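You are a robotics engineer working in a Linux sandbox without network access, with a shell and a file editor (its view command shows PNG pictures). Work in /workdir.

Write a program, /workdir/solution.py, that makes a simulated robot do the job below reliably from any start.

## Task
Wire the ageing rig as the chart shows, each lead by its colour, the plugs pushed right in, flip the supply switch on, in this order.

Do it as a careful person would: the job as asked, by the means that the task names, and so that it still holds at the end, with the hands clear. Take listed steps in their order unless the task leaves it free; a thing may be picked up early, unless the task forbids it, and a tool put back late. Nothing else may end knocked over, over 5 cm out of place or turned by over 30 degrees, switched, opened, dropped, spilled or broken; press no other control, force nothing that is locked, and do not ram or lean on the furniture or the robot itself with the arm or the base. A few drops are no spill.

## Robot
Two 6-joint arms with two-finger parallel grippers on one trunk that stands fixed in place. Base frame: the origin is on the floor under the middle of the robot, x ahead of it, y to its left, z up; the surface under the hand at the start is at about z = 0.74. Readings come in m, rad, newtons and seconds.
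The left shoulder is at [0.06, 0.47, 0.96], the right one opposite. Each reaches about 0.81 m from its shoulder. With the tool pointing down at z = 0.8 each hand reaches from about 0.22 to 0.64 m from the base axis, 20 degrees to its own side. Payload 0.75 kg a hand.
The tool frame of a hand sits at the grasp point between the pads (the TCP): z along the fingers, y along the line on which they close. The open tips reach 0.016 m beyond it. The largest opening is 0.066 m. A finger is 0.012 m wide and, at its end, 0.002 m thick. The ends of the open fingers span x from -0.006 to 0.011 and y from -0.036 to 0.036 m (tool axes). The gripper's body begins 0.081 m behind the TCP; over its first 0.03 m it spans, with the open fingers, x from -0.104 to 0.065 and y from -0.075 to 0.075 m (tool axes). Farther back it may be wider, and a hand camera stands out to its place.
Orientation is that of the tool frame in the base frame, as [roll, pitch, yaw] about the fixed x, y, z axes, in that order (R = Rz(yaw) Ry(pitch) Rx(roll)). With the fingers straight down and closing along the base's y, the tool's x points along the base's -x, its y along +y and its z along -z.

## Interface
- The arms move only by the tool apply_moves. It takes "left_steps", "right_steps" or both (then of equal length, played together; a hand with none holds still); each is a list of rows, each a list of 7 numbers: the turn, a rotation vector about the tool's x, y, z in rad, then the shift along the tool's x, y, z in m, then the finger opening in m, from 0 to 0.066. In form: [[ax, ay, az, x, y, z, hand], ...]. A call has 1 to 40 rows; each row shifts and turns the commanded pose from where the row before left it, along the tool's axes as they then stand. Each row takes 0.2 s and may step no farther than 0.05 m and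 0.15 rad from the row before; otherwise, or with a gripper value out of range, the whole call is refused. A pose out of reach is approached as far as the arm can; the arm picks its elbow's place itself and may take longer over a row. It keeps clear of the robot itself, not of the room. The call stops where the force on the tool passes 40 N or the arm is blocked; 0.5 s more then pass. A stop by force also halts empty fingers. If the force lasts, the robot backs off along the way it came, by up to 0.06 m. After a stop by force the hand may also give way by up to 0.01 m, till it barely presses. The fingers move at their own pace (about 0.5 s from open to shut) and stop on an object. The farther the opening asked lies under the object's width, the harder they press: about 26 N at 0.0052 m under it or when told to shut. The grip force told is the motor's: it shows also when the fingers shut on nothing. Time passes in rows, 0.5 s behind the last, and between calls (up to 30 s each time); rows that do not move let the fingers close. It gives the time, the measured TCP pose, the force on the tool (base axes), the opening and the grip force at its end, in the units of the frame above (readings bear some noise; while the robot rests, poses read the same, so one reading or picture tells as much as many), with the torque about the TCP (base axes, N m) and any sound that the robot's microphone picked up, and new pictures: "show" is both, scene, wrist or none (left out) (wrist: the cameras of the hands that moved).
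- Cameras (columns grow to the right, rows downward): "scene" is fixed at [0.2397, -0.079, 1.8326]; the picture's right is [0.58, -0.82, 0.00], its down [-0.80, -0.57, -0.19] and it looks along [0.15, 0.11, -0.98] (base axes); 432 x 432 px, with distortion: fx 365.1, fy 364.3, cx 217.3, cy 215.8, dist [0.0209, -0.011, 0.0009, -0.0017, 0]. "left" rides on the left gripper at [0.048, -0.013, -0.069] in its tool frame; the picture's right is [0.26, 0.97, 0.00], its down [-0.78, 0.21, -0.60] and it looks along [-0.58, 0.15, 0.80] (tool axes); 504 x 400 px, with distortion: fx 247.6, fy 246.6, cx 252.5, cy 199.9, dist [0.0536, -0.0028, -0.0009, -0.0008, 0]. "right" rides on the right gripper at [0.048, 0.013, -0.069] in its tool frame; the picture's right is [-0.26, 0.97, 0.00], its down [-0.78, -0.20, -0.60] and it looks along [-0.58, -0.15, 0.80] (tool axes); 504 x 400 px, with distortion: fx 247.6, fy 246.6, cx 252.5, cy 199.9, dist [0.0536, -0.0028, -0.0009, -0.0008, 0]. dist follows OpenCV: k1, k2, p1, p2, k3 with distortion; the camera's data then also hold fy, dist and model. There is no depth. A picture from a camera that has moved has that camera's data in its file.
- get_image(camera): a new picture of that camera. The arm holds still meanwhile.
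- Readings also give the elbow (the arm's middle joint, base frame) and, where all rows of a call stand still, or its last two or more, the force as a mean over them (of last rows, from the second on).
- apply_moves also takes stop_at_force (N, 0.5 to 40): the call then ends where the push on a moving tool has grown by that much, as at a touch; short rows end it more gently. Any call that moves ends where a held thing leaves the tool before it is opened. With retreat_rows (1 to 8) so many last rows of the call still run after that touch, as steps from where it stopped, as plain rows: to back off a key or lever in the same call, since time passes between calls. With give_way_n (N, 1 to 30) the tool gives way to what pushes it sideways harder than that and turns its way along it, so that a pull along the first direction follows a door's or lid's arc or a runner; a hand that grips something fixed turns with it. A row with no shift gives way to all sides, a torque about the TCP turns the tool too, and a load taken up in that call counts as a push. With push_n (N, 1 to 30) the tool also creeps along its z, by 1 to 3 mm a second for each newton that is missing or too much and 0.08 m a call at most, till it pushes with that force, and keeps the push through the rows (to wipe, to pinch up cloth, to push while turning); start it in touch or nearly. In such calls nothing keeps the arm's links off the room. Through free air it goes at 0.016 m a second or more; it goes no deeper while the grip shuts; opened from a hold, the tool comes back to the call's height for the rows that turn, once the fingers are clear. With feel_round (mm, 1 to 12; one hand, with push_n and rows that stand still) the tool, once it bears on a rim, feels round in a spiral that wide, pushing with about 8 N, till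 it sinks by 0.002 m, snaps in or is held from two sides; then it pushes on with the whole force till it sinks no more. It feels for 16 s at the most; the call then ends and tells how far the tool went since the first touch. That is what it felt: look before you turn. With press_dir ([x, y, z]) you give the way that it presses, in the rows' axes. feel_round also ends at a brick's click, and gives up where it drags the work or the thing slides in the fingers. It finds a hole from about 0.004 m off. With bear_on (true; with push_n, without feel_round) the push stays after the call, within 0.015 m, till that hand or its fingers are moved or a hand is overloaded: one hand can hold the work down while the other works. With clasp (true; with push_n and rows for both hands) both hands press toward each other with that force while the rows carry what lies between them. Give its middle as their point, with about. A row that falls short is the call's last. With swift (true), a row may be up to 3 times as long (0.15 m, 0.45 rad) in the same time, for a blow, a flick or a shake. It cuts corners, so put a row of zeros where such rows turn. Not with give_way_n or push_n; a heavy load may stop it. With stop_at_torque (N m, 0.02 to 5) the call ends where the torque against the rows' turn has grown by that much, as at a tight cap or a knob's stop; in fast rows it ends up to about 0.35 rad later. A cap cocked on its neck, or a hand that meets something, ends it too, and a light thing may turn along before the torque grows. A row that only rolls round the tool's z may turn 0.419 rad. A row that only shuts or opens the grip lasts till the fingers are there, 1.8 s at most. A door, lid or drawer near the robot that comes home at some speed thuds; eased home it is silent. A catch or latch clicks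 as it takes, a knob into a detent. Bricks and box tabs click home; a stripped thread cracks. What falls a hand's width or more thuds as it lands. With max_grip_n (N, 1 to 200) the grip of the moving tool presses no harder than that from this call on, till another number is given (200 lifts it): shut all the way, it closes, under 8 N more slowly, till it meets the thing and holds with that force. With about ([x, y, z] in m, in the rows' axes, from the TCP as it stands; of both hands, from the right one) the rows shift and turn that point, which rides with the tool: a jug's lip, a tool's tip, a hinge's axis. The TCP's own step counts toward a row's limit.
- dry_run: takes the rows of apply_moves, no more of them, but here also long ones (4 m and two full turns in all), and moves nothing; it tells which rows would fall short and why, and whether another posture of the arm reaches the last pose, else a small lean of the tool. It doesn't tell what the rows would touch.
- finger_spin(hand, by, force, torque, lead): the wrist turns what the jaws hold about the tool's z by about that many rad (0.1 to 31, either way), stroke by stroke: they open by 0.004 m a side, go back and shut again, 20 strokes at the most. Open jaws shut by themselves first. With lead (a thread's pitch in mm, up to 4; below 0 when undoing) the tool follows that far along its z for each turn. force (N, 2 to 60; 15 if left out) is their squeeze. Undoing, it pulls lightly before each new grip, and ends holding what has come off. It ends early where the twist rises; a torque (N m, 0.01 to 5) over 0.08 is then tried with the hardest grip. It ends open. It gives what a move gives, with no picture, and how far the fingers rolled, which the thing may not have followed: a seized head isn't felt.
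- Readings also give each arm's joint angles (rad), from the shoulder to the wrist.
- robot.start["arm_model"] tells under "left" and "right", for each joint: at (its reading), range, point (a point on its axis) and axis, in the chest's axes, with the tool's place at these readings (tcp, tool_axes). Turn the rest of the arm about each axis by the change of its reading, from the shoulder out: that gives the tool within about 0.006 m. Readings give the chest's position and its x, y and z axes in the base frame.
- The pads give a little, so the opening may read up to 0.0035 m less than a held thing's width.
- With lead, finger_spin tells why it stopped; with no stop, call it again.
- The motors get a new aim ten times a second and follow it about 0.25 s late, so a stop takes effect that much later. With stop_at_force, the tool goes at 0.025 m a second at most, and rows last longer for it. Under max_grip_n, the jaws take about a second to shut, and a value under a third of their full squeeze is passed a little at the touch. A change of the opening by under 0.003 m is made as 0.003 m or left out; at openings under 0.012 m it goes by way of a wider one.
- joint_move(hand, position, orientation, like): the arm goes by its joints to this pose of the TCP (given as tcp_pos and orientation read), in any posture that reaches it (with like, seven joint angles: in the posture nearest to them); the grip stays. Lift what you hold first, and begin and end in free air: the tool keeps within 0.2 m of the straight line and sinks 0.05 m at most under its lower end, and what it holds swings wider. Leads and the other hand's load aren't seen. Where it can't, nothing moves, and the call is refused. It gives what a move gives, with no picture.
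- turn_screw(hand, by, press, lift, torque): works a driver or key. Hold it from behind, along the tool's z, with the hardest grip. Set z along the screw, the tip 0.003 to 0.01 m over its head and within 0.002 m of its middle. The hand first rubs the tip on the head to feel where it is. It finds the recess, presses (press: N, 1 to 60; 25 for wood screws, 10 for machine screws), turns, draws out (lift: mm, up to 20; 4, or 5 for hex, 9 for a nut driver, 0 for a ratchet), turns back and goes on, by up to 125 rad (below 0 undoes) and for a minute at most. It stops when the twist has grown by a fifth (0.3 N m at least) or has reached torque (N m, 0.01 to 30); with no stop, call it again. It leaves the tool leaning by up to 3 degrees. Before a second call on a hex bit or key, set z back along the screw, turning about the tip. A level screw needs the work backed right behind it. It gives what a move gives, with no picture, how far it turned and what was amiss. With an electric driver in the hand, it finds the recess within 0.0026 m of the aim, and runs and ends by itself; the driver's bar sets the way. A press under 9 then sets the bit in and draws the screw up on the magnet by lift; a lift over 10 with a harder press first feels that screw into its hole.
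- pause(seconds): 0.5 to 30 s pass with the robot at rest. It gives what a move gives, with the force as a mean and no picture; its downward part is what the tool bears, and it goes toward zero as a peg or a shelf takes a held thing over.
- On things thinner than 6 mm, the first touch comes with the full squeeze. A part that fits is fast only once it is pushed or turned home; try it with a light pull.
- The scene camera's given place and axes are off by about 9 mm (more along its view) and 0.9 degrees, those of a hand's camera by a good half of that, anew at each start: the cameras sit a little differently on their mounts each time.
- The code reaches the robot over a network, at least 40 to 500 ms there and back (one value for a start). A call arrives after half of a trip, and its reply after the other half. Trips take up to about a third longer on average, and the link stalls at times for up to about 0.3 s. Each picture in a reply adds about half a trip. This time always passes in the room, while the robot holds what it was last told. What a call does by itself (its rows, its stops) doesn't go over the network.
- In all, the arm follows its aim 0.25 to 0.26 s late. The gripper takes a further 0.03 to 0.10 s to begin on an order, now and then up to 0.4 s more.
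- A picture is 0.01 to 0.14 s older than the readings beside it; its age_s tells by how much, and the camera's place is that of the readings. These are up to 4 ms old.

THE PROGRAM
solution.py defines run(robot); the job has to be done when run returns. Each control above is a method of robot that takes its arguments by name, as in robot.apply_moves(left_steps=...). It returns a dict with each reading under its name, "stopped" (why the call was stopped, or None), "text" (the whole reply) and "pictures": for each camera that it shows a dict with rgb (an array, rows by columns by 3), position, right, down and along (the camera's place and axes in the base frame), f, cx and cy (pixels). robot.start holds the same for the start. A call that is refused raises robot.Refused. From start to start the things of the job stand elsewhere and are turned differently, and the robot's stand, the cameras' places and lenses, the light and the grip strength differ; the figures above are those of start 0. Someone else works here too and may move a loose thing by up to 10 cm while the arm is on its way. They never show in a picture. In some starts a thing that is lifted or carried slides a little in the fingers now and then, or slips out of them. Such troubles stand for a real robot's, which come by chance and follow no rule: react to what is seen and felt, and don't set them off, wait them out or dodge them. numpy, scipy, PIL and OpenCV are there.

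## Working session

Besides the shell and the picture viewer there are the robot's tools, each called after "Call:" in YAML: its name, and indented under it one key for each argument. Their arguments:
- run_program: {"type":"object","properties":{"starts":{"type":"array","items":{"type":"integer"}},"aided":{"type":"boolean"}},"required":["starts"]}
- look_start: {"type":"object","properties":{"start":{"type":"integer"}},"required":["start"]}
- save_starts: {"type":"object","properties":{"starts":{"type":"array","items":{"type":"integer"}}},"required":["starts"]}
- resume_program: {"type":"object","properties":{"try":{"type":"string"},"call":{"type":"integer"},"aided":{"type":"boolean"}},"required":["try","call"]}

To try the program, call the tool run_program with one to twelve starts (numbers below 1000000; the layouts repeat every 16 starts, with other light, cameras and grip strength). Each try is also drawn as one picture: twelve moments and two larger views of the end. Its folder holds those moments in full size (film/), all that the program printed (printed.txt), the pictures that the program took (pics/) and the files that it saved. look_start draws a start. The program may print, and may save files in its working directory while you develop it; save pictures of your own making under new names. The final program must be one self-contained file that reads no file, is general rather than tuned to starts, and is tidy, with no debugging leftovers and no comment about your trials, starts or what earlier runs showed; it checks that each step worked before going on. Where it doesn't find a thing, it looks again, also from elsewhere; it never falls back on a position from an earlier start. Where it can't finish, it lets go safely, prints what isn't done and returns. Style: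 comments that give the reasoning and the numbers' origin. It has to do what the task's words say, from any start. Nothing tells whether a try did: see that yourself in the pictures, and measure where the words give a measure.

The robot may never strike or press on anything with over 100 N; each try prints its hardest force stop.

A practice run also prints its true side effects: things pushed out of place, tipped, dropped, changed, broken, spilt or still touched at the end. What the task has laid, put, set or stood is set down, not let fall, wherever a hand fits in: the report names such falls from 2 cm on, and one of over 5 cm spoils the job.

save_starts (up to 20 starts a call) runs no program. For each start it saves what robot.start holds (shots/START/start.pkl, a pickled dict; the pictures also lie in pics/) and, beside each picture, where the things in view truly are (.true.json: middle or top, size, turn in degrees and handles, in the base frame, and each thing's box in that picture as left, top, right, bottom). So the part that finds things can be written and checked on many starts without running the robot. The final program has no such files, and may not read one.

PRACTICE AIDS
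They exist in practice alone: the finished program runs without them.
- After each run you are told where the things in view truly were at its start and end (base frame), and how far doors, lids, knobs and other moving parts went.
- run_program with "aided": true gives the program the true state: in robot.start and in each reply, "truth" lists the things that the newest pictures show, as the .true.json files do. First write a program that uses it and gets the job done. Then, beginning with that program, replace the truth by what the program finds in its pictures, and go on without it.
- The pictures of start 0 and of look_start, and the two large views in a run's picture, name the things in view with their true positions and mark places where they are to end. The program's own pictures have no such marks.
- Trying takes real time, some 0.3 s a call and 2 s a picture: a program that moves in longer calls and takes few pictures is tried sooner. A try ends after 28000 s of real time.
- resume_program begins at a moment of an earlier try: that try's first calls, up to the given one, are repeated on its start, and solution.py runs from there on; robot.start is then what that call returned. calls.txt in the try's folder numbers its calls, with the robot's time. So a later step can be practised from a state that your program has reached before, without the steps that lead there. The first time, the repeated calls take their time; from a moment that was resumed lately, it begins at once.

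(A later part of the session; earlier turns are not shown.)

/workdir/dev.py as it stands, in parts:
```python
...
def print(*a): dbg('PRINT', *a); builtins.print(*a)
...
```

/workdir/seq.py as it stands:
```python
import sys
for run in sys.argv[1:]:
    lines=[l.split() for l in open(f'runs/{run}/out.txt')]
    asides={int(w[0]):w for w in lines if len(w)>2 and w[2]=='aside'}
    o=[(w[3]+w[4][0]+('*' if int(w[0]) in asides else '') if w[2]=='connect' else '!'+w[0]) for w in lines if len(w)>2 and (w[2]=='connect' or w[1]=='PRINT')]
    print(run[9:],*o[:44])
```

Call:
run_program:
  starts: [84,85,91,92,98,99,111,112,120,134,137,138]

```text
start 84: the program ran to its end; ended at 708 s after 405 calls; force stops 0; side effects: none; picture: runs/019_start84/film.png
truly, at the start (base frame, m): white lead middle [0.303, 0.245, 0.743]; white plug middle [0.429, 0.271, 0.746], turned -96.0 degrees; white plug middle [0.42, 0.191, 0.746], turned -96.0 degrees; red lead middle [0.311, -0.224, 0.743]; red plug middle [0.413, -0.146, 0.746], turned -71.0 degrees; red plug middle [0.439, -0.222, 0.746], turned -71.0 degrees; yellow lead middle [0.334, 0.065, 0.743]; yellow plug middle [0.45, 0.094, 0.746], turned -85.0 degrees; yellow plug middle [0.457, 0.014, 0.746], turned -85.0 degrees; blue lead middle [0.297, -0.078, 0.743]; blue plug middle [0.393, 0.008, 0.747], turned -66.0 degrees; blue plug middle [0.425, -0.065, 0.746], turned -66.0 degrees; green lead middle [0.286, -0.323, 0.743]; green plug middle [0.409, -0.286, 0.746], turned -92.0 degrees; green plug middle [0.407, -0.366, 0.746], turned -92.0 degrees; supply switch middle [0.574, 0.248, 0.818], slid to 0.0 (shut 0.0, open 0.016)
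truly, at the end (base frame, m): white lead middle [0.398, 0.176, 0.757]; white plug middle [0.517, 0.24, 0.776], turned -90.0 degrees; white plug middle [0.517, 0.105, 0.776], turned -90.0 degrees; red lead middle [0.422, -0.099, 0.756]; red plug middle [0.517, 0.05, 0.776], turned -87.0 degrees; red plug middle [0.517, -0.247, 0.776], turned -90.0 degrees; yellow lead middle [0.405, -0.081, 0.758]; yellow plug middle [0.517, 0.009, 0.776], turned -90.0 degrees; yellow plug middle [0.517, -0.191, 0.776], turned -90.0 degrees; blue lead middle [0.43, -0.197, 0.759]; blue plug middle [0.517, -0.034, 0.776], turned -88.0 degrees; blue plug middle [0.517, -0.359, 0.776], turned -90.0 degrees; green lead middle [0.407, -0.188, 0.757]; green plug middle [0.517, -0.075, 0.776], turned -90.0 degrees; green plug middle [0.517, -0.303, 0.776], turned -90.0 degrees; supply switch middle [0.574, 0.232, 0.818], slid to 0.016 (shut 0.0, open 0.016)
truly, parts that move: supply switch slides from 0 (shut) to 16 (open) mm: 0 at the start, 0 to 16 on the way, 16 at the end; brown kit box right front ear turns from 90 (shut) to 0 (open) degrees: -0 at the start, -0 to -0 on the way, -0 at the end; brown kit box right side turns from 90 (shut) to 0 (open) degrees: -0 at the start, -0 to -0 on the way, -0 at the end; brown kit box right back ear turns from 90 (shut) to 0 (open) degrees: 0 at the start, 0 to 0 on the way, 0 at the end
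All five leads are in as the chart shows, and the supply is on.

start 85: the program ran to its end; ended at 676 s after 411 calls; force stops 0; side effects: none; picture: runs/019_start85/film.png
truly, at the start (base frame, m): white lead middle [0.343, 0.324, 0.743]; white plug middle [0.467, 0.289, 0.746], turned -124.0 degrees; white plug middle [0.422, 0.223, 0.746], turned -124.0 degrees; red lead middle [0.344, -0.242, 0.743]; red plug middle [0.436, -0.152, 0.746], turned -64.0 degrees; red plug middle [0.471, -0.223, 0.746], turned -64.0 degrees; yellow lead middle [0.34, 0.088, 0.743]; yellow plug middle [0.467, 0.106, 0.746], turned -100.0 degrees; yellow plug middle [0.453, 0.027, 0.746], turned -100.0 degrees; blue lead middle [0.344, -0.07, 0.743]; blue plug middle [0.462, -0.018, 0.746], turned -84.0 degrees; blue plug middle [0.47, -0.097, 0.746], turned -84.0 degrees; green lead middle [0.31, -0.364, 0.743]; green plug middle [0.411, -0.284, 0.746], turned -70.0 degrees; green plug middle [0.438, -0.359, 0.746], turned -70.0 degrees; supply switch middle [0.574, 0.248, 0.818], slid to 0.0 (shut 0.0, open 0.016)
truly, at the end (base frame, m): white lead middle [0.398, 0.171, 0.758]; white plug middle [0.517, 0.24, 0.777], turned -90.0 degrees; white plug middle [0.517, 0.105, 0.776], turned -90.0 degrees; red lead middle [0.421, -0.1, 0.756]; red plug middle [0.516, 0.049, 0.776], turned -85.0 degrees; red plug middle [0.517, -0.247, 0.776], turned -90.0 degrees; yellow lead middle [0.404, -0.091, 0.758]; yellow plug middle [0.516, 0.01, 0.776], turned -93.0 degrees; yellow plug middle [0.517, -0.191, 0.776], turned -90.0 degrees; blue lead middle [0.431, -0.196, 0.758]; blue plug middle [0.517, -0.033, 0.776], turned -89.0 degrees; blue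 plug middle [0.516, -0.359, 0.775], turned -90.0 degrees; green lead middle [0.407, -0.188, 0.757]; green plug middle [0.517, -0.075, 0.776], turned -90.0 degrees; green plug middle [0.517, -0.303, 0.776], turned -90.0 degrees; supply switch middle [0.574, 0.232, 0.818], slid to 0.016 (shut 0.0, open 0.016)
truly, parts that move: supply switch slides from 0 (shut) to 16 (open) mm: 0 at the start, 0 to 16 on the way, 16 at the end
All five leads are in as the chart shows, and the supply is on.

start 91: the program ran to its end; ended at 736 s after 422 calls; force stops 0; side effects: none; picture: runs/019_start91/film.png
truly, at the start (base frame, m): white lead middle [0.28, 0.216, 0.743]; white plug middle [0.406, 0.244, 0.746], turned -95.0 degrees; white plug middle [0.398, 0.164, 0.746], turned -95.0 degrees; red lead middle [0.268, -0.156, 0.744]; red plug middle [0.394, -0.135, 0.746], turned -97.0 degrees; red plug middle [0.383, -0.214, 0.746], turned -99.0 degrees; yellow lead middle [0.309, 0.05, 0.743]; yellow plug middle [0.422, 0.111, 0.746], turned -80.0 degrees; yellow plug middle [0.436, 0.032, 0.746], turned -80.0 degrees; blue lead middle [0.346, -0.132, 0.743]; blue plug middle [0.463, -0.076, 0.746], turned -83.0 degrees; blue plug middle [0.473, -0.156, 0.746], turned -83.0 degrees; green lead middle [0.305, -0.386, 0.743]; green plug middle [0.4, -0.299, 0.746], turned -66.0 degrees; green plug middle [0.433, -0.372, 0.746], turned -66.0 degrees; supply switch middle [0.574, 0.248, 0.818], slid to 0.0 (shut 0.0, open 0.016)
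truly, at the end (base frame, m): white lead middle [0.398, 0.175, 0.757]; white plug middle [0.517, 0.24, 0.776], turned -90.0 degrees; white plug middle [0.517, 0.105, 0.776], turned -90.0 degrees; red lead middle [0.422, -0.1, 0.756]; red plug middle [0.516, 0.05, 0.776], turned -86.0 degrees; red plug middle [0.517, -0.247, 0.776], turned -90.0 degrees; yellow lead middle [0.403, -0.094, 0.757]; yellow plug middle [0.517, 0.009, 0.775], turned -90.0 degrees; yellow plug middle [0.517, -0.191, 0.776], turned -90.0 degrees; blue lead middle [0.43, -0.197, 0.758]; blue plug middle [0.517, -0.034, 0.776], turned -88.0 degrees; blue plug middle [0.517, -0.359, 0.776], turned -91.0 degrees; green lead middle [0.407, -0.188, 0.757]; green plug middle [0.517, -0.075, 0.776], turned -90.0 degrees; green plug middle [0.517, -0.303, 0.776], turned -90.0 degrees; supply switch middle [0.574, 0.232, 0.818], slid to 0.016 (shut 0.0, open 0.016)
truly, parts that move: supply switch slides from 0 (shut) to 16 (open) mm: 0 at the start, 0 to 16 on the way, 16 at the end
All five leads are in as the chart shows, and the supply is on.

start 92: the program ran to its end; ended at 727 s after 380 calls; force stops 0; side effects: none; picture: runs/019_start92/film.png
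truly, at the start (base frame, m): white lead middle [0.349, 0.22, 0.743]; white plug middle [0.458, 0.288, 0.746], turned -76.0 degrees; white plug middle [0.477, 0.211, 0.746], turned -76.0 degrees; red lead middle [0.344, -0.169, 0.743]; red plug middle [0.473, -0.171, 0.746], turned -109.0 degrees; red plug middle [0.447, -0.247, 0.746], turned -109.0 degrees; yellow lead middle [0.29, 0.063, 0.743]; yellow plug middle [0.412, 0.103, 0.746], turned -90.0 degrees; yellow plug middle [0.412, 0.023, 0.746], turned -90.0 degrees; blue lead middle [0.344, -0.021, 0.743]; blue plug middle [0.475, 0.013, 0.746], turned -105.0 degrees; blue plug middle [0.454, -0.064, 0.746], turned -105.0 degrees; green lead middle [0.299, -0.415, 0.743]; green plug middle [0.379, -0.315, 0.746], turned -57.0 degrees; green plug middle [0.423, -0.382, 0.746], turned -57.0 degrees; supply switch middle [0.574, 0.248, 0.818], slid to 0.0 (shut 0.0, open 0.016)
truly, at the end (base frame, m): white lead middle [0.398, 0.176, 0.756]; white plug middle [0.517, 0.24, 0.775], turned -90.0 degrees; white plug middle [0.517, 0.105, 0.776], turned -91.0 degrees; red lead middle [0.421, -0.1, 0.756]; red plug middle [0.516, 0.05, 0.776], turned -86.0 degrees; red plug middle [0.517, -0.247, 0.776], turned -90.0 degrees; yellow lead middle [0.404, -0.092, 0.758]; yellow plug middle [0.517, 0.01, 0.776], turned -93.0 degrees; yellow plug middle [0.517, -0.191, 0.776], turned -90.0 degrees; blue lead middle [0.432, -0.202, 0.759]; blue plug middle [0.517, -0.033, 0.776], turned -91.0 degrees; blue plug middle [0.517, -0.359, 0.776], turned -90.0 degrees; green lead middle [0.407, -0.189, 0.758]; green plug middle [0.517, -0.075, 0.776], turned -90.0 degrees; green plug middle [0.517, -0.303, 0.776],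 turned -90.0 degrees; supply switch middle [0.574, 0.232, 0.818], slid to 0.016 (shut 0.0, open 0.016)
truly, parts that move: supply switch slides from 0 (shut) to 16 (open) mm: 0 at the start, 0 to 16 on the way, 16 at the end
All five leads are in as the chart shows, and the supply is on.

start 98: the program ran to its end; ended at 784 s after 472 calls; force stops 1, the hardest at 40 N; side effects: none; picture: runs/019_start98/film.png
truly, at the start (base frame, m): white lead middle [0.349, 0.276, 0.743]; white plug middle [0.464, 0.333, 0.746], turned -82.0 degrees; white plug middle [0.475, 0.253, 0.746], turned -82.0 degrees; red lead middle [0.39, -0.162, 0.743]; red plug middle [0.485, -0.067, 0.746], turned -88.0 degrees; red plug middle [0.488, -0.147, 0.746], turned -88.0 degrees; yellow lead middle [0.331, 0.149, 0.743]; yellow plug middle [0.457, 0.126, 0.746], turned -118.0 degrees; yellow plug middle [0.419, 0.056, 0.746], turned -118.0 degrees; blue lead middle [0.265, -0.092, 0.743]; blue plug middle [0.359, -0.004, 0.746], turned -65.0 degrees; blue plug middle [0.393, -0.076, 0.746], turned -65.0 degrees; green lead middle [0.288, -0.22, 0.743]; green plug middle [0.414, -0.197, 0.747], turned -98.0 degrees; green plug middle [0.403, -0.276, 0.746], turned -98.0 degrees; supply switch middle [0.574, 0.248, 0.818], slid to 0.0 (shut 0.0, open 0.016)
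truly, at the end (base frame, m): white lead middle [0.398, 0.171, 0.757]; white plug middle [0.517, 0.24, 0.776], turned -90.0 degrees; white plug middle [0.517, 0.105, 0.776], turned -91.0 degrees; red lead middle [0.432, -0.119, 0.755]; red plug middle [0.516, 0.049, 0.776], turned -85.0 degrees; red plug middle [0.517, -0.247, 0.776], turned -90.0 degrees; yellow lead middle [0.427, -0.085, 0.761]; yellow plug middle [0.517, -0.191, 0.776], turned -90.0 degrees; yellow plug middle [0.517, 0.009, 0.776], turned -90.0 degrees; blue lead middle [0.433, -0.19, 0.759]; blue plug middle [0.517, -0.033, 0.776], turned -89.0 degrees; blue plug middle [0.517, -0.359, 0.776], turned -91.0 degrees; green lead middle [0.407, -0.191, 0.757]; green plug middle [0.517, -0.075, 0.776], turned -89.0 degrees; green plug middle [0.517, -0.303, 0.776], turned -90.0 degrees; supply switch middle [0.574, 0.232, 0.818], slid to 0.016 (shut 0.0, open 0.016)
truly, parts that move: supply switch slides from 0 (shut) to 16 (open) mm: 0 at the start, 0 to 16 on the way, 16 at the end; brown kit box right front ear turns from 90 (shut) to 0 (open) degrees: -0 at the start, -0 to -0 on the way, -0 at the end; brown kit box right side turns from 90 (shut) to 0 (open) degrees: -0 at the start, -0 to -0 on the way, -0 at the end; brown kit box right back ear turns from 90 (shut) to 0 (open) degrees: 0 at the start, 0 to 0 on the way, 0 at the end
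All five leads are in as the chart shows, and the supply is on.

start 99: the program ran to its end; ended at 917 s after 520 calls; force stops 0; side effects: none; picture: runs/019_start99/film.png
truly, at the start (base frame, m): white lead middle [0.291, 0.227, 0.743]; white plug middle [0.406, 0.28, 0.746], turned -81.0 degrees; white plug middle [0.418, 0.202, 0.746], turned -84.0 degrees; red lead middle [0.353, -0.087, 0.743]; red plug middle [0.478, -0.057, 0.746], turned -95.0 degrees; red plug middle [0.472, -0.137, 0.746], turned -95.0 degrees; yellow lead middle [0.317, 0.137, 0.744]; yellow plug middle [0.445, 0.146, 0.746], turned -101.0 degrees; yellow plug middle [0.427, 0.07, 0.746], turned -105.0 degrees; blue lead middle [0.301, -0.03, 0.744]; blue plug middle [0.432, -0.021, 0.746], turned -103.0 degrees; blue plug middle [0.408, -0.098, 0.746], turned -103.0 degrees; green lead middle [0.289, -0.347, 0.743]; green plug middle [0.39, -0.268, 0.746], turned -70.0 degrees; green plug middle [0.417, -0.343, 0.746], turned -70.0 degrees; supply switch middle [0.574, 0.248, 0.818], slid to 0.0 (shut 0.0, open 0.016)
truly, at the end (base frame, m): white lead middle [0.398, 0.174, 0.757]; white plug middle [0.517, 0.24, 0.776], turned -91.0 degrees; white plug middle [0.517, 0.105, 0.776], turned -90.0 degrees; red lead middle [0.422, -0.097, 0.755]; red plug middle [0.517, 0.051, 0.775], turned -89.0 degrees; red plug middle [0.517, -0.247, 0.776], turned -91.0 degrees; yellow lead middle [0.403, -0.093, 0.758]; yellow plug middle [0.516, 0.008, 0.776], turned -87.0 degrees; yellow plug middle [0.517, -0.191, 0.776], turned -90.0 degrees; blue lead middle [0.431, -0.196, 0.759]; blue plug middle [0.516, -0.033, 0.776], turned -89.0 degrees; blue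 plug middle [0.516, -0.359, 0.776], turned -91.0 degrees; green lead middle [0.407, -0.189, 0.758]; green plug middle [0.517, -0.075, 0.776], turned -90.0 degrees; green plug middle [0.516, -0.303, 0.777], turned -90.0 degrees; supply switch middle [0.574, 0.232, 0.818], slid to 0.016 (shut 0.0, open 0.016)
truly, parts that move: supply switch slides from 0 (shut) to 16 (open) mm: 0 at the start, 0 to 16 on the way, 16 at the end
yellow lead to 2: the plug isn't where it was seen
All five leads are in as the chart shows, and the supply is on.

start 111: the program ran to its end; ended at 924 s after 466 calls; force stops 0; side effects: none; picture: runs/019_start111/film.png
truly, at the start (base frame, m): white lead middle [0.281, 0.242, 0.743]; white plug middle [0.409, 0.261, 0.746], turned -100.0 degrees; white plug middle [0.395, 0.182, 0.746], turned -100.0 degrees; red lead middle [0.357, -0.188, 0.744]; red plug middle [0.474, -0.148, 0.746], turned -86.0 degrees; red plug middle [0.484, -0.216, 0.746], turned -91.0 degrees; yellow lead middle [0.32, 0.007, 0.743]; yellow plug middle [0.414, 0.094, 0.746], turned -65.0 degrees; yellow plug middle [0.448, 0.021, 0.746], turned -65.0 degrees; blue lead middle [0.292, -0.109, 0.743]; blue plug middle [0.392, -0.029, 0.746], turned -70.0 degrees; blue plug middle [0.42, -0.104, 0.746], turned -70.0 degrees; green lead middle [0.335, -0.244, 0.743]; green plug middle [0.451, -0.184, 0.746], turned -80.0 degrees; green plug middle [0.461, -0.264, 0.746], turned -81.0 degrees; supply switch middle [0.574, 0.248, 0.818], slid to 0.0 (shut 0.0, open 0.016)
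truly, at the end (base frame, m): white lead middle [0.398, 0.176, 0.756]; white plug middle [0.517, 0.24, 0.775], turned -90.0 degrees; white plug middle [0.517, 0.105, 0.776], turned -90.0 degrees; red lead middle [0.421, -0.1, 0.756]; red plug middle [0.516, 0.05, 0.776], turned -87.0 degrees; red plug middle [0.516, -0.246, 0.776], turned -92.0 degrees; yellow lead middle [0.403, -0.092, 0.759]; yellow plug middle [0.517, 0.009, 0.776], turned -90.0 degrees; yellow plug middle [0.516, -0.191, 0.777], turned -90.0 degrees; blue lead middle [0.431, -0.196, 0.759]; blue plug middle [0.517, -0.033, 0.776], turned -90.0 degrees; blue plug middle [0.517, -0.359, 0.776], turned -90.0 degrees; green lead middle [0.408, -0.187, 0.757]; green plug middle [0.517, -0.075, 0.776], turned -89.0 degrees; green plug middle [0.517, -0.303, 0.776], turned -90.0 degrees; supply switch middle [0.574, 0.232, 0.818], slid to 0.016 (shut 0.0, open 0.016)
truly, parts that move: supply switch slides from 0 (shut) to 16 (open) mm: 0 at the start, 0 to 16 on the way, 16 at the end
yellow lead to A: the plug doesn't sit right in the fingers
All five leads are in as the chart shows, and the supply is on.

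start 112: the program ran to its end; ended at 789 s after 453 calls; force stops 0; side effects: none; picture: runs/019_start112/film.png
truly, at the start (base frame, m): white lead middle [0.354, 0.272, 0.743]; white plug middle [0.468, 0.338, 0.746], turned -78.0 degrees; white plug middle [0.479, 0.26, 0.746], turned -77.0 degrees; red lead middle [0.335, -0.207, 0.743]; red plug middle [0.442, -0.137, 0.746], turned -75.0 degrees; red plug middle [0.463, -0.214, 0.746], turned -75.0 degrees; yellow lead middle [0.342, 0.197, 0.744]; yellow plug middle [0.466, 0.214, 0.746], turned -101.0 degrees; yellow plug middle [0.459, 0.143, 0.746], turned -99.0 degrees; blue lead middle [0.264, -0.003, 0.743]; blue plug middle [0.373, 0.065, 0.746], turned -76.0 degrees; blue plug middle [0.393, -0.012, 0.746], turned -76.0 degrees; green lead middle [0.329, -0.349, 0.743]; green plug middle [0.449, -0.303, 0.746], turned -87.0 degrees; green plug middle [0.453, -0.383, 0.746], turned -87.0 degrees; supply switch middle [0.574, 0.248, 0.818], slid to 0.0 (shut 0.0, open 0.016)
truly, at the end (base frame, m): white lead middle [0.398, 0.171, 0.757]; white plug middle [0.517, 0.24, 0.775], turned -90.0 degrees; white plug middle [0.517, 0.105, 0.776], turned -91.0 degrees; red lead middle [0.421, -0.101, 0.756]; red plug middle [0.516, 0.05, 0.776], turned -85.0 degrees; red plug middle [0.517, -0.247, 0.775], turned -90.0 degrees; yellow lead middle [0.404, -0.091, 0.757]; yellow plug middle [0.516, 0.01, 0.776], turned -93.0 degrees; yellow plug middle [0.517, -0.191, 0.775], turned -90.0 degrees; blue lead middle [0.43, -0.196, 0.758]; blue plug middle [0.516, -0.033, 0.776], turned -89.0 degrees; blue plug middle [0.516, -0.359, 0.775], turned -91.0 degrees; green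 lead middle [0.407, -0.188, 0.756]; green plug middle [0.517, -0.075, 0.776], turned -89.0 degrees; green plug middle [0.517, -0.303, 0.776], turned -90.0 degrees; supply switch middle [0.574, 0.232, 0.818], slid to 0.016 (shut 0.0, open 0.016)
truly, parts that move: supply switch slides from 0 (shut) to 16 (open) mm: 0 at the start, 0 to 16 on the way, 16 at the end; brown kit box right front ear turns from 90 (shut) to 0 (open) degrees: -0 at the start, -0 to -0 on the way, -0 at the end; brown kit box right side turns from 90 (shut) to 0 (open) degrees: -0 at the start, -0 to -0 on the way, -0 at the end; brown kit box right back ear turns from 90 (shut) to 0 (open) degrees: 0 at the start, 0 to 0 on the way, 0 at the end; brown kit box wall top turns from 90 (shut) to 0 (open) degrees: -0 at the start, -0 to -0 on the way, -0 at the end
All five leads are in as the chart shows, and the supply is on.

start 120: the program ran to its end; ended at 666 s after 391 calls; force stops 1, the hardest at 40 N; side effects: none; picture: runs/019_start120/film.png
truly, at the start (base frame, m): white lead middle [0.32, 0.144, 0.743]; white plug middle [0.415, 0.23, 0.746], turned -66.0 degrees; white plug middle [0.448, 0.157, 0.746], turned -66.0 degrees; red lead middle [0.286, -0.133, 0.743]; red plug middle [0.425, -0.125, 0.746], turned -99.0 degrees; red plug middle [0.386, -0.16, 0.746], turned -78.0 degrees; yellow lead middle [0.318, 0.103, 0.743]; yellow plug middle [0.447, 0.101, 0.746], turned -109.0 degrees; yellow plug middle [0.42, 0.025, 0.746], turned -109.0 degrees; blue lead middle [0.357, -0.018, 0.743]; blue plug middle [0.486, -0.023, 0.746], turned -110.0 degrees; blue plug middle [0.458, -0.098, 0.746], turned -112.0 degrees; green lead middle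 [0.265, -0.271, 0.743]; green plug middle [0.39, -0.3, 0.746], turned -121.0 degrees; green plug middle [0.349, -0.369, 0.746], turned -121.0 degrees; supply switch middle [0.574, 0.248, 0.818], slid to 0.0 (shut 0.0, open 0.016)
truly, at the end (base frame, m): white lead middle [0.44, 0.107, 0.767]; white plug middle [0.517, 0.24, 0.776], turned -90.0 degrees; white plug middle [0.516, 0.104, 0.775], turned -88.0 degrees; red lead middle [0.423, -0.101, 0.754]; red plug middle [0.516, 0.05, 0.776], turned -86.0 degrees; red plug middle [0.517, -0.247, 0.776], turned -89.0 degrees; yellow lead middle [0.404, -0.084, 0.758]; yellow plug middle [0.517, 0.009, 0.776], turned -91.0 degrees; yellow plug middle [0.517, -0.191, 0.776], turned -90.0 degrees; blue lead middle [0.43, -0.197, 0.759]; blue plug middle [0.516, -0.034, 0.776], turned -87.0 degrees; blue plug middle [0.517, -0.359, 0.776], turned -90.0 degrees; green lead middle [0.407, -0.187, 0.757]; green plug middle [0.517, -0.075, 0.777], turned -90.0 degrees; green plug middle [0.517, -0.303, 0.775], turned -90.0 degrees; supply switch middle [0.574, 0.232, 0.818], slid to 0.016 (shut 0.0, open 0.016)
truly, parts that move: supply switch slides from 0 (shut) to 16 (open) mm: 0 at the start, 0 to 16 on the way, 16 at the end; brown kit box right front ear turns from 90 (shut) to 0 (open) degrees: -0 at the start, -0 to -0 on the way, -0 at the end; brown kit box right side turns from 90 (shut) to 0 (open) degrees: -0 at the start, -0 to -0 on the way, -0 at the end; brown kit box right back ear turns from 90 (shut) to 0 (open) degrees: 0 at the start, 0 to 0 on the way, 0 at the end
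yellow lead to 2: the fingers shut to 2.7 mm
All five leads are in as the chart shows, and the supply is on.

start 134: the program ran to its end; ended at 790 s after 406 calls; force stops 0; side effects: none; picture: runs/019_start134/film.png
truly, at the start (base frame, m): white lead middle [0.358, 0.306, 0.743]; white plug middle [0.487, 0.314, 0.746], turned -105.0 degrees; white plug middle [0.466, 0.236, 0.746], turned -105.0 degrees; red lead middle [0.267, -0.182, 0.744]; red plug middle [0.396, -0.177, 0.747], turned -105.0 degrees; red plug middle [0.373, -0.254, 0.747], turned -105.0 degrees; yellow lead middle [0.288, 0.047, 0.743]; yellow plug middle [0.404, 0.1, 0.746], turned -84.0 degrees; yellow plug middle [0.413, 0.02, 0.746], turned -84.0 degrees; blue lead middle [0.316, -0.123, 0.744]; blue plug middle [0.414, -0.04, 0.746], turned -68.0 degrees; blue plug middle [0.445, -0.114, 0.746], turned -68.0 degrees; green lead middle [0.361, -0.279, 0.743]; green plug middle [0.484, -0.242, 0.746], turned -91.0 degrees; green plug middle [0.482, -0.322, 0.746], turned -91.0 degrees; supply switch middle [0.574, 0.248, 0.818], slid to 0.0 (shut 0.0, open 0.016)
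truly, at the end (base frame, m): white lead middle [0.398, 0.17, 0.757]; white plug middle [0.517, 0.24, 0.776], turned -90.0 degrees; white plug middle [0.517, 0.105, 0.776], turned -90.0 degrees; red lead middle [0.421, -0.101, 0.76]; red plug middle [0.516, 0.05, 0.776], turned -88.0 degrees; red plug middle [0.517, -0.247, 0.776], turned -90.0 degrees; yellow lead middle [0.403, -0.093, 0.757]; yellow plug middle [0.517, 0.009, 0.776], turned -90.0 degrees; yellow plug middle [0.517, -0.191, 0.776], turned -90.0 degrees; blue lead middle [0.431, -0.194, 0.758]; blue plug middle [0.517, -0.033, 0.776], turned -89.0 degrees; blue plug middle [0.517, -0.359, 0.776], turned -90.0 degrees; green lead middle [0.407, -0.187, 0.758]; green plug middle [0.517, -0.075, 0.777], turned -89.0 degrees; green plug middle [0.517, -0.303, 0.776], turned -90.0 degrees; supply switch middle [0.574, 0.232, 0.818], slid to 0.016 (shut 0.0, open 0.016)
truly, parts that move: supply switch slides from 0 (shut) to 16 (open) mm: 0 at the start, 0 to 16 on the way, 16 at the end; brown kit box right front ear turns from 90 (shut) to 0 (open) degrees: -0 at the start, -0 to -0 on the way, -0 at the end; brown kit box right back ear turns from 90 (shut) to 0 (open) degrees: 0 at the start, 0 to 0 on the way, 0 at the end
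All five leads are in as the chart shows, and the supply is on.

start 137: the program ran to its end; ended at 934 s after 479 calls; force stops 0; side effects: none; picture: runs/019_start137/film.png
truly, at the start (base frame, m): white lead middle [0.297, 0.273, 0.743]; white plug middle [0.425, 0.261, 0.746], turned -113.0 degrees; white plug middle [0.393, 0.187, 0.746], turned -113.0 degrees; red lead middle [0.358, -0.231, 0.743]; red plug middle [0.471, -0.17, 0.746], turned -79.0 degrees; red plug middle [0.485, -0.248, 0.746], turned -79.0 degrees; yellow lead middle [0.302, 0.006, 0.744]; yellow plug middle [0.39, 0.098, 0.746], turned -62.0 degrees; yellow plug middle [0.43, 0.028, 0.746], turned -64.0 degrees; blue lead middle [0.27, -0.045, 0.743]; blue plug middle [0.398, -0.036, 0.747], turned -105.0 degrees; blue plug middle [0.378, -0.114, 0.746], turned -105.0 degrees; green lead middle [0.31, -0.382, 0.743]; green plug middle [0.399, -0.289, 0.746], turned -62.0 degrees; green plug middle [0.437, -0.36, 0.746], turned -62.0 degrees; supply switch middle [0.574, 0.248, 0.818], slid to 0.0 (shut 0.0, open 0.016)
truly, at the end (base frame, m): white lead middle [0.398, 0.175, 0.757]; white plug middle [0.517, 0.24, 0.776], turned -91.0 degrees; white plug middle [0.517, 0.105, 0.776], turned -90.0 degrees; red lead middle [0.434, -0.114, 0.761]; red plug middle [0.516, 0.05, 0.776], turned -86.0 degrees; red plug middle [0.517, -0.247, 0.776], turned -90.0 degrees; yellow lead middle [0.428, -0.103, 0.764]; yellow plug middle [0.517, 0.009, 0.776], turned -91.0 degrees; yellow plug middle [0.517, -0.191, 0.776], turned -91.0 degrees; blue lead middle [0.432, -0.199, 0.758]; blue plug middle [0.517, -0.033, 0.776], turned -88.0 degrees; blue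 plug middle [0.517, -0.359, 0.776], turned -90.0 degrees; green lead middle [0.408, -0.198, 0.76]; green plug middle [0.517, -0.075, 0.776], turned -89.0 degrees; green plug middle [0.517, -0.303, 0.776], turned -90.0 degrees; supply switch middle [0.574, 0.232, 0.818], slid to 0.016 (shut 0.0, open 0.016)
truly, parts that move: supply switch slides from 0 (shut) to 16 (open) mm: 0 at the start, 0 to 16 on the way, 16 at the end; brown kit box right front ear turns from 90 (shut) to 0 (open) degrees: -0 at the start, -0 to -0 on the way, -0 at the end; brown kit box right back ear turns from 90 (shut) to 0 (open) degrees: 0 at the start, 0 to 0 on the way, 0 at the end; brown kit box right side turns from 90 (shut) to 0 (open) degrees: -0 at the start, -0 to -0 on the way, -0 at the end
All five leads are in as the chart shows, and the supply is on.

start 138: the program ran to its end; ended at 723 s after 411 calls; force stops 0; side effects: none; picture: runs/019_start138/film.png
truly, at the start (base frame, m): white lead middle [0.288, 0.175, 0.743]; white plug middle [0.387, 0.257, 0.746], turned -68.0 degrees; white plug middle [0.416, 0.183, 0.746], turned -68.0 degrees; red lead middle [0.318, -0.242, 0.743]; red plug middle [0.419, -0.162, 0.746], turned -70.0 degrees; red plug middle [0.447, -0.238, 0.746], turned -70.0 degrees; yellow lead middle [0.307, 0.02, 0.744]; yellow plug middle [0.415, 0.1, 0.746], turned -66.0 degrees; yellow plug middle [0.429, 0.022, 0.746], turned -68.0 degrees; blue lead middle [0.283, -0.071, 0.744]; blue plug middle [0.397, -0.04, 0.747], turned -101.0 degrees; blue plug middle [0.412, -0.118, 0.746], turned -95.0 degrees; green lead middle [0.297, -0.383, 0.743]; green plug middle [0.413, -0.327, 0.746], turned -83.0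 degrees; green plug middle [0.423, -0.407, 0.746], turned -83.0 degrees; supply switch middle [0.574, 0.248, 0.818], slid to 0.0 (shut 0.0, open 0.016)
truly, at the end (base frame, m): white lead middle [0.398, 0.17, 0.756]; white plug middle [0.517, 0.24, 0.776], turned -90.0 degrees; white plug middle [0.517, 0.105, 0.776], turned -90.0 degrees; red lead middle [0.429, -0.109, 0.758]; red plug middle [0.516, 0.05, 0.776], turned -87.0 degrees; red plug middle [0.517, -0.247, 0.776], turned -90.0 degrees; yellow lead middle [0.429, -0.105, 0.759]; yellow plug middle [0.517, -0.191, 0.776], turned -90.0 degrees; yellow plug middle [0.516, 0.007, 0.776], turned -85.0 degrees; blue lead middle [0.431, -0.194, 0.757]; blue plug middle [0.516, -0.034, 0.776], turned -87.0 degrees; blue plug middle [0.517, -0.359, 0.776], turned -91.0 degrees; green lead middle [0.407, -0.189, 0.757]; green plug middle [0.517, -0.075, 0.776], turned -89.0 degrees; green plug middle [0.517, -0.303, 0.775], turned -90.0 degrees; supply switch middle [0.574, 0.232, 0.818], slid to 0.016 (shut 0.0, open 0.016)
truly, parts that move: supply switch slides from 0 (shut) to 16 (open) mm: 0 at the start, 0 to 16 on the way, 16 at the end; brown kit box right front ear turns from 90 (shut) to 0 (open) degrees: -0 at the start, -0 to -0 on the way, -0 at the end; brown kit box right side turns from 90 (shut) to 0 (open) degrees: -0 at the start, -0 to -0 on the way, -0 at the end
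All five leads are in as the chart shows, and the supply is on.
```

```bash
cd /workdir && python seq.py $(ls runs | grep ^019) && python - <<'E'
import pickle,glob,re,collections
H=collections.Counter()
for f in sorted(glob.glob('/workdir/runs/01[89]*/log.pkl')):
    L=pickle.load(open(f,'rb'))
    for i,e in enumerate(L):
        for l in e.get('text','').splitlines():
            if l.startswith('heard'):
                H[l,e['tag']]+=1
                if not e['tag'].startswith('push'): print(f[14:-8],i,e['tag'],l)
        if e.get('stopped'): print(f[14:-8],i,e['tag'],e['side'],e['stopped'][:50],'snap' in e['text'])
print(H)
E
```

```text
111 OUTl INl Cr* 4r* Br 1r* 3r Dr Ar* 1r Cr 4r* 4r* 4r Ar !386 Ar 2l !465
112 Al* 2l* INl OUTl 4r* Br 1r* Dr 3r Ar* 1r 4r Cr Ar 2l !452
120 2l* !40 INl OUTl Br 1r* 3r Dr Ar* 1r 4r Cr Ar 2l !390
134 INl OUTl Cr* 4r* 1r* 3r Dr Br 1r 4r Cr Ar 2l !405
137 OUTl INl 4r* Br 1r* 1r* 3r Dr Ar* 1r* 1r* 1r 4r Cr Ar 2l !478
138 INl OUTl Br 1r* 3r Dr Ar* 1r* 1r* 1r 4r Cr Ar 2r !410
84 OUTl INl 4r* Br 1r* 3r Dr Ar* 1r 4r Cr Ar 2l !404
85 2l* INl OUTl 4r* Br 1r* 3r Dr Ar* 1r 4r Cr Ar 2l !410
91 2l* OUTl INl Br 1r* 3r Dr Ar* 1r* 1r* 1r 4r Cr Ar 2l !421
92 OUTl INl Br 1r* 3l Dr 1r 4r Cr Ar 2l !379
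98 2l* INl OUTl Cr* 4r* Br 1r* 3r Dr 1r Cr 4r* 4r Al* Ar 2r !471
99 2l* OUTl INl 4r* 1r* Br* 3r Dr 1l Br 4r Cr Al* Ar !388 2r !519
018_start122 607 push<press_home right stopped in row 3 (right hand): the force on the to False
018_start94 247 push<insert right stopped in row 3 (right hand): the force on the to True
019_start120 40 shut<take heard: thud, thud
019_start120 273 push<insert right stopped in row 3 (right hand): the force on the to True
019_start98 312 shut<take right stopped in row 2 (right hand): the force on the to False
Counter({('heard: snap', 'push<insert'): 239, ('heard: click', 'push<switch_on'): 24, ('heard: snap', 'push<press_home'): 1, ('heard: thud, thud', 'shut<take'): 1})
```

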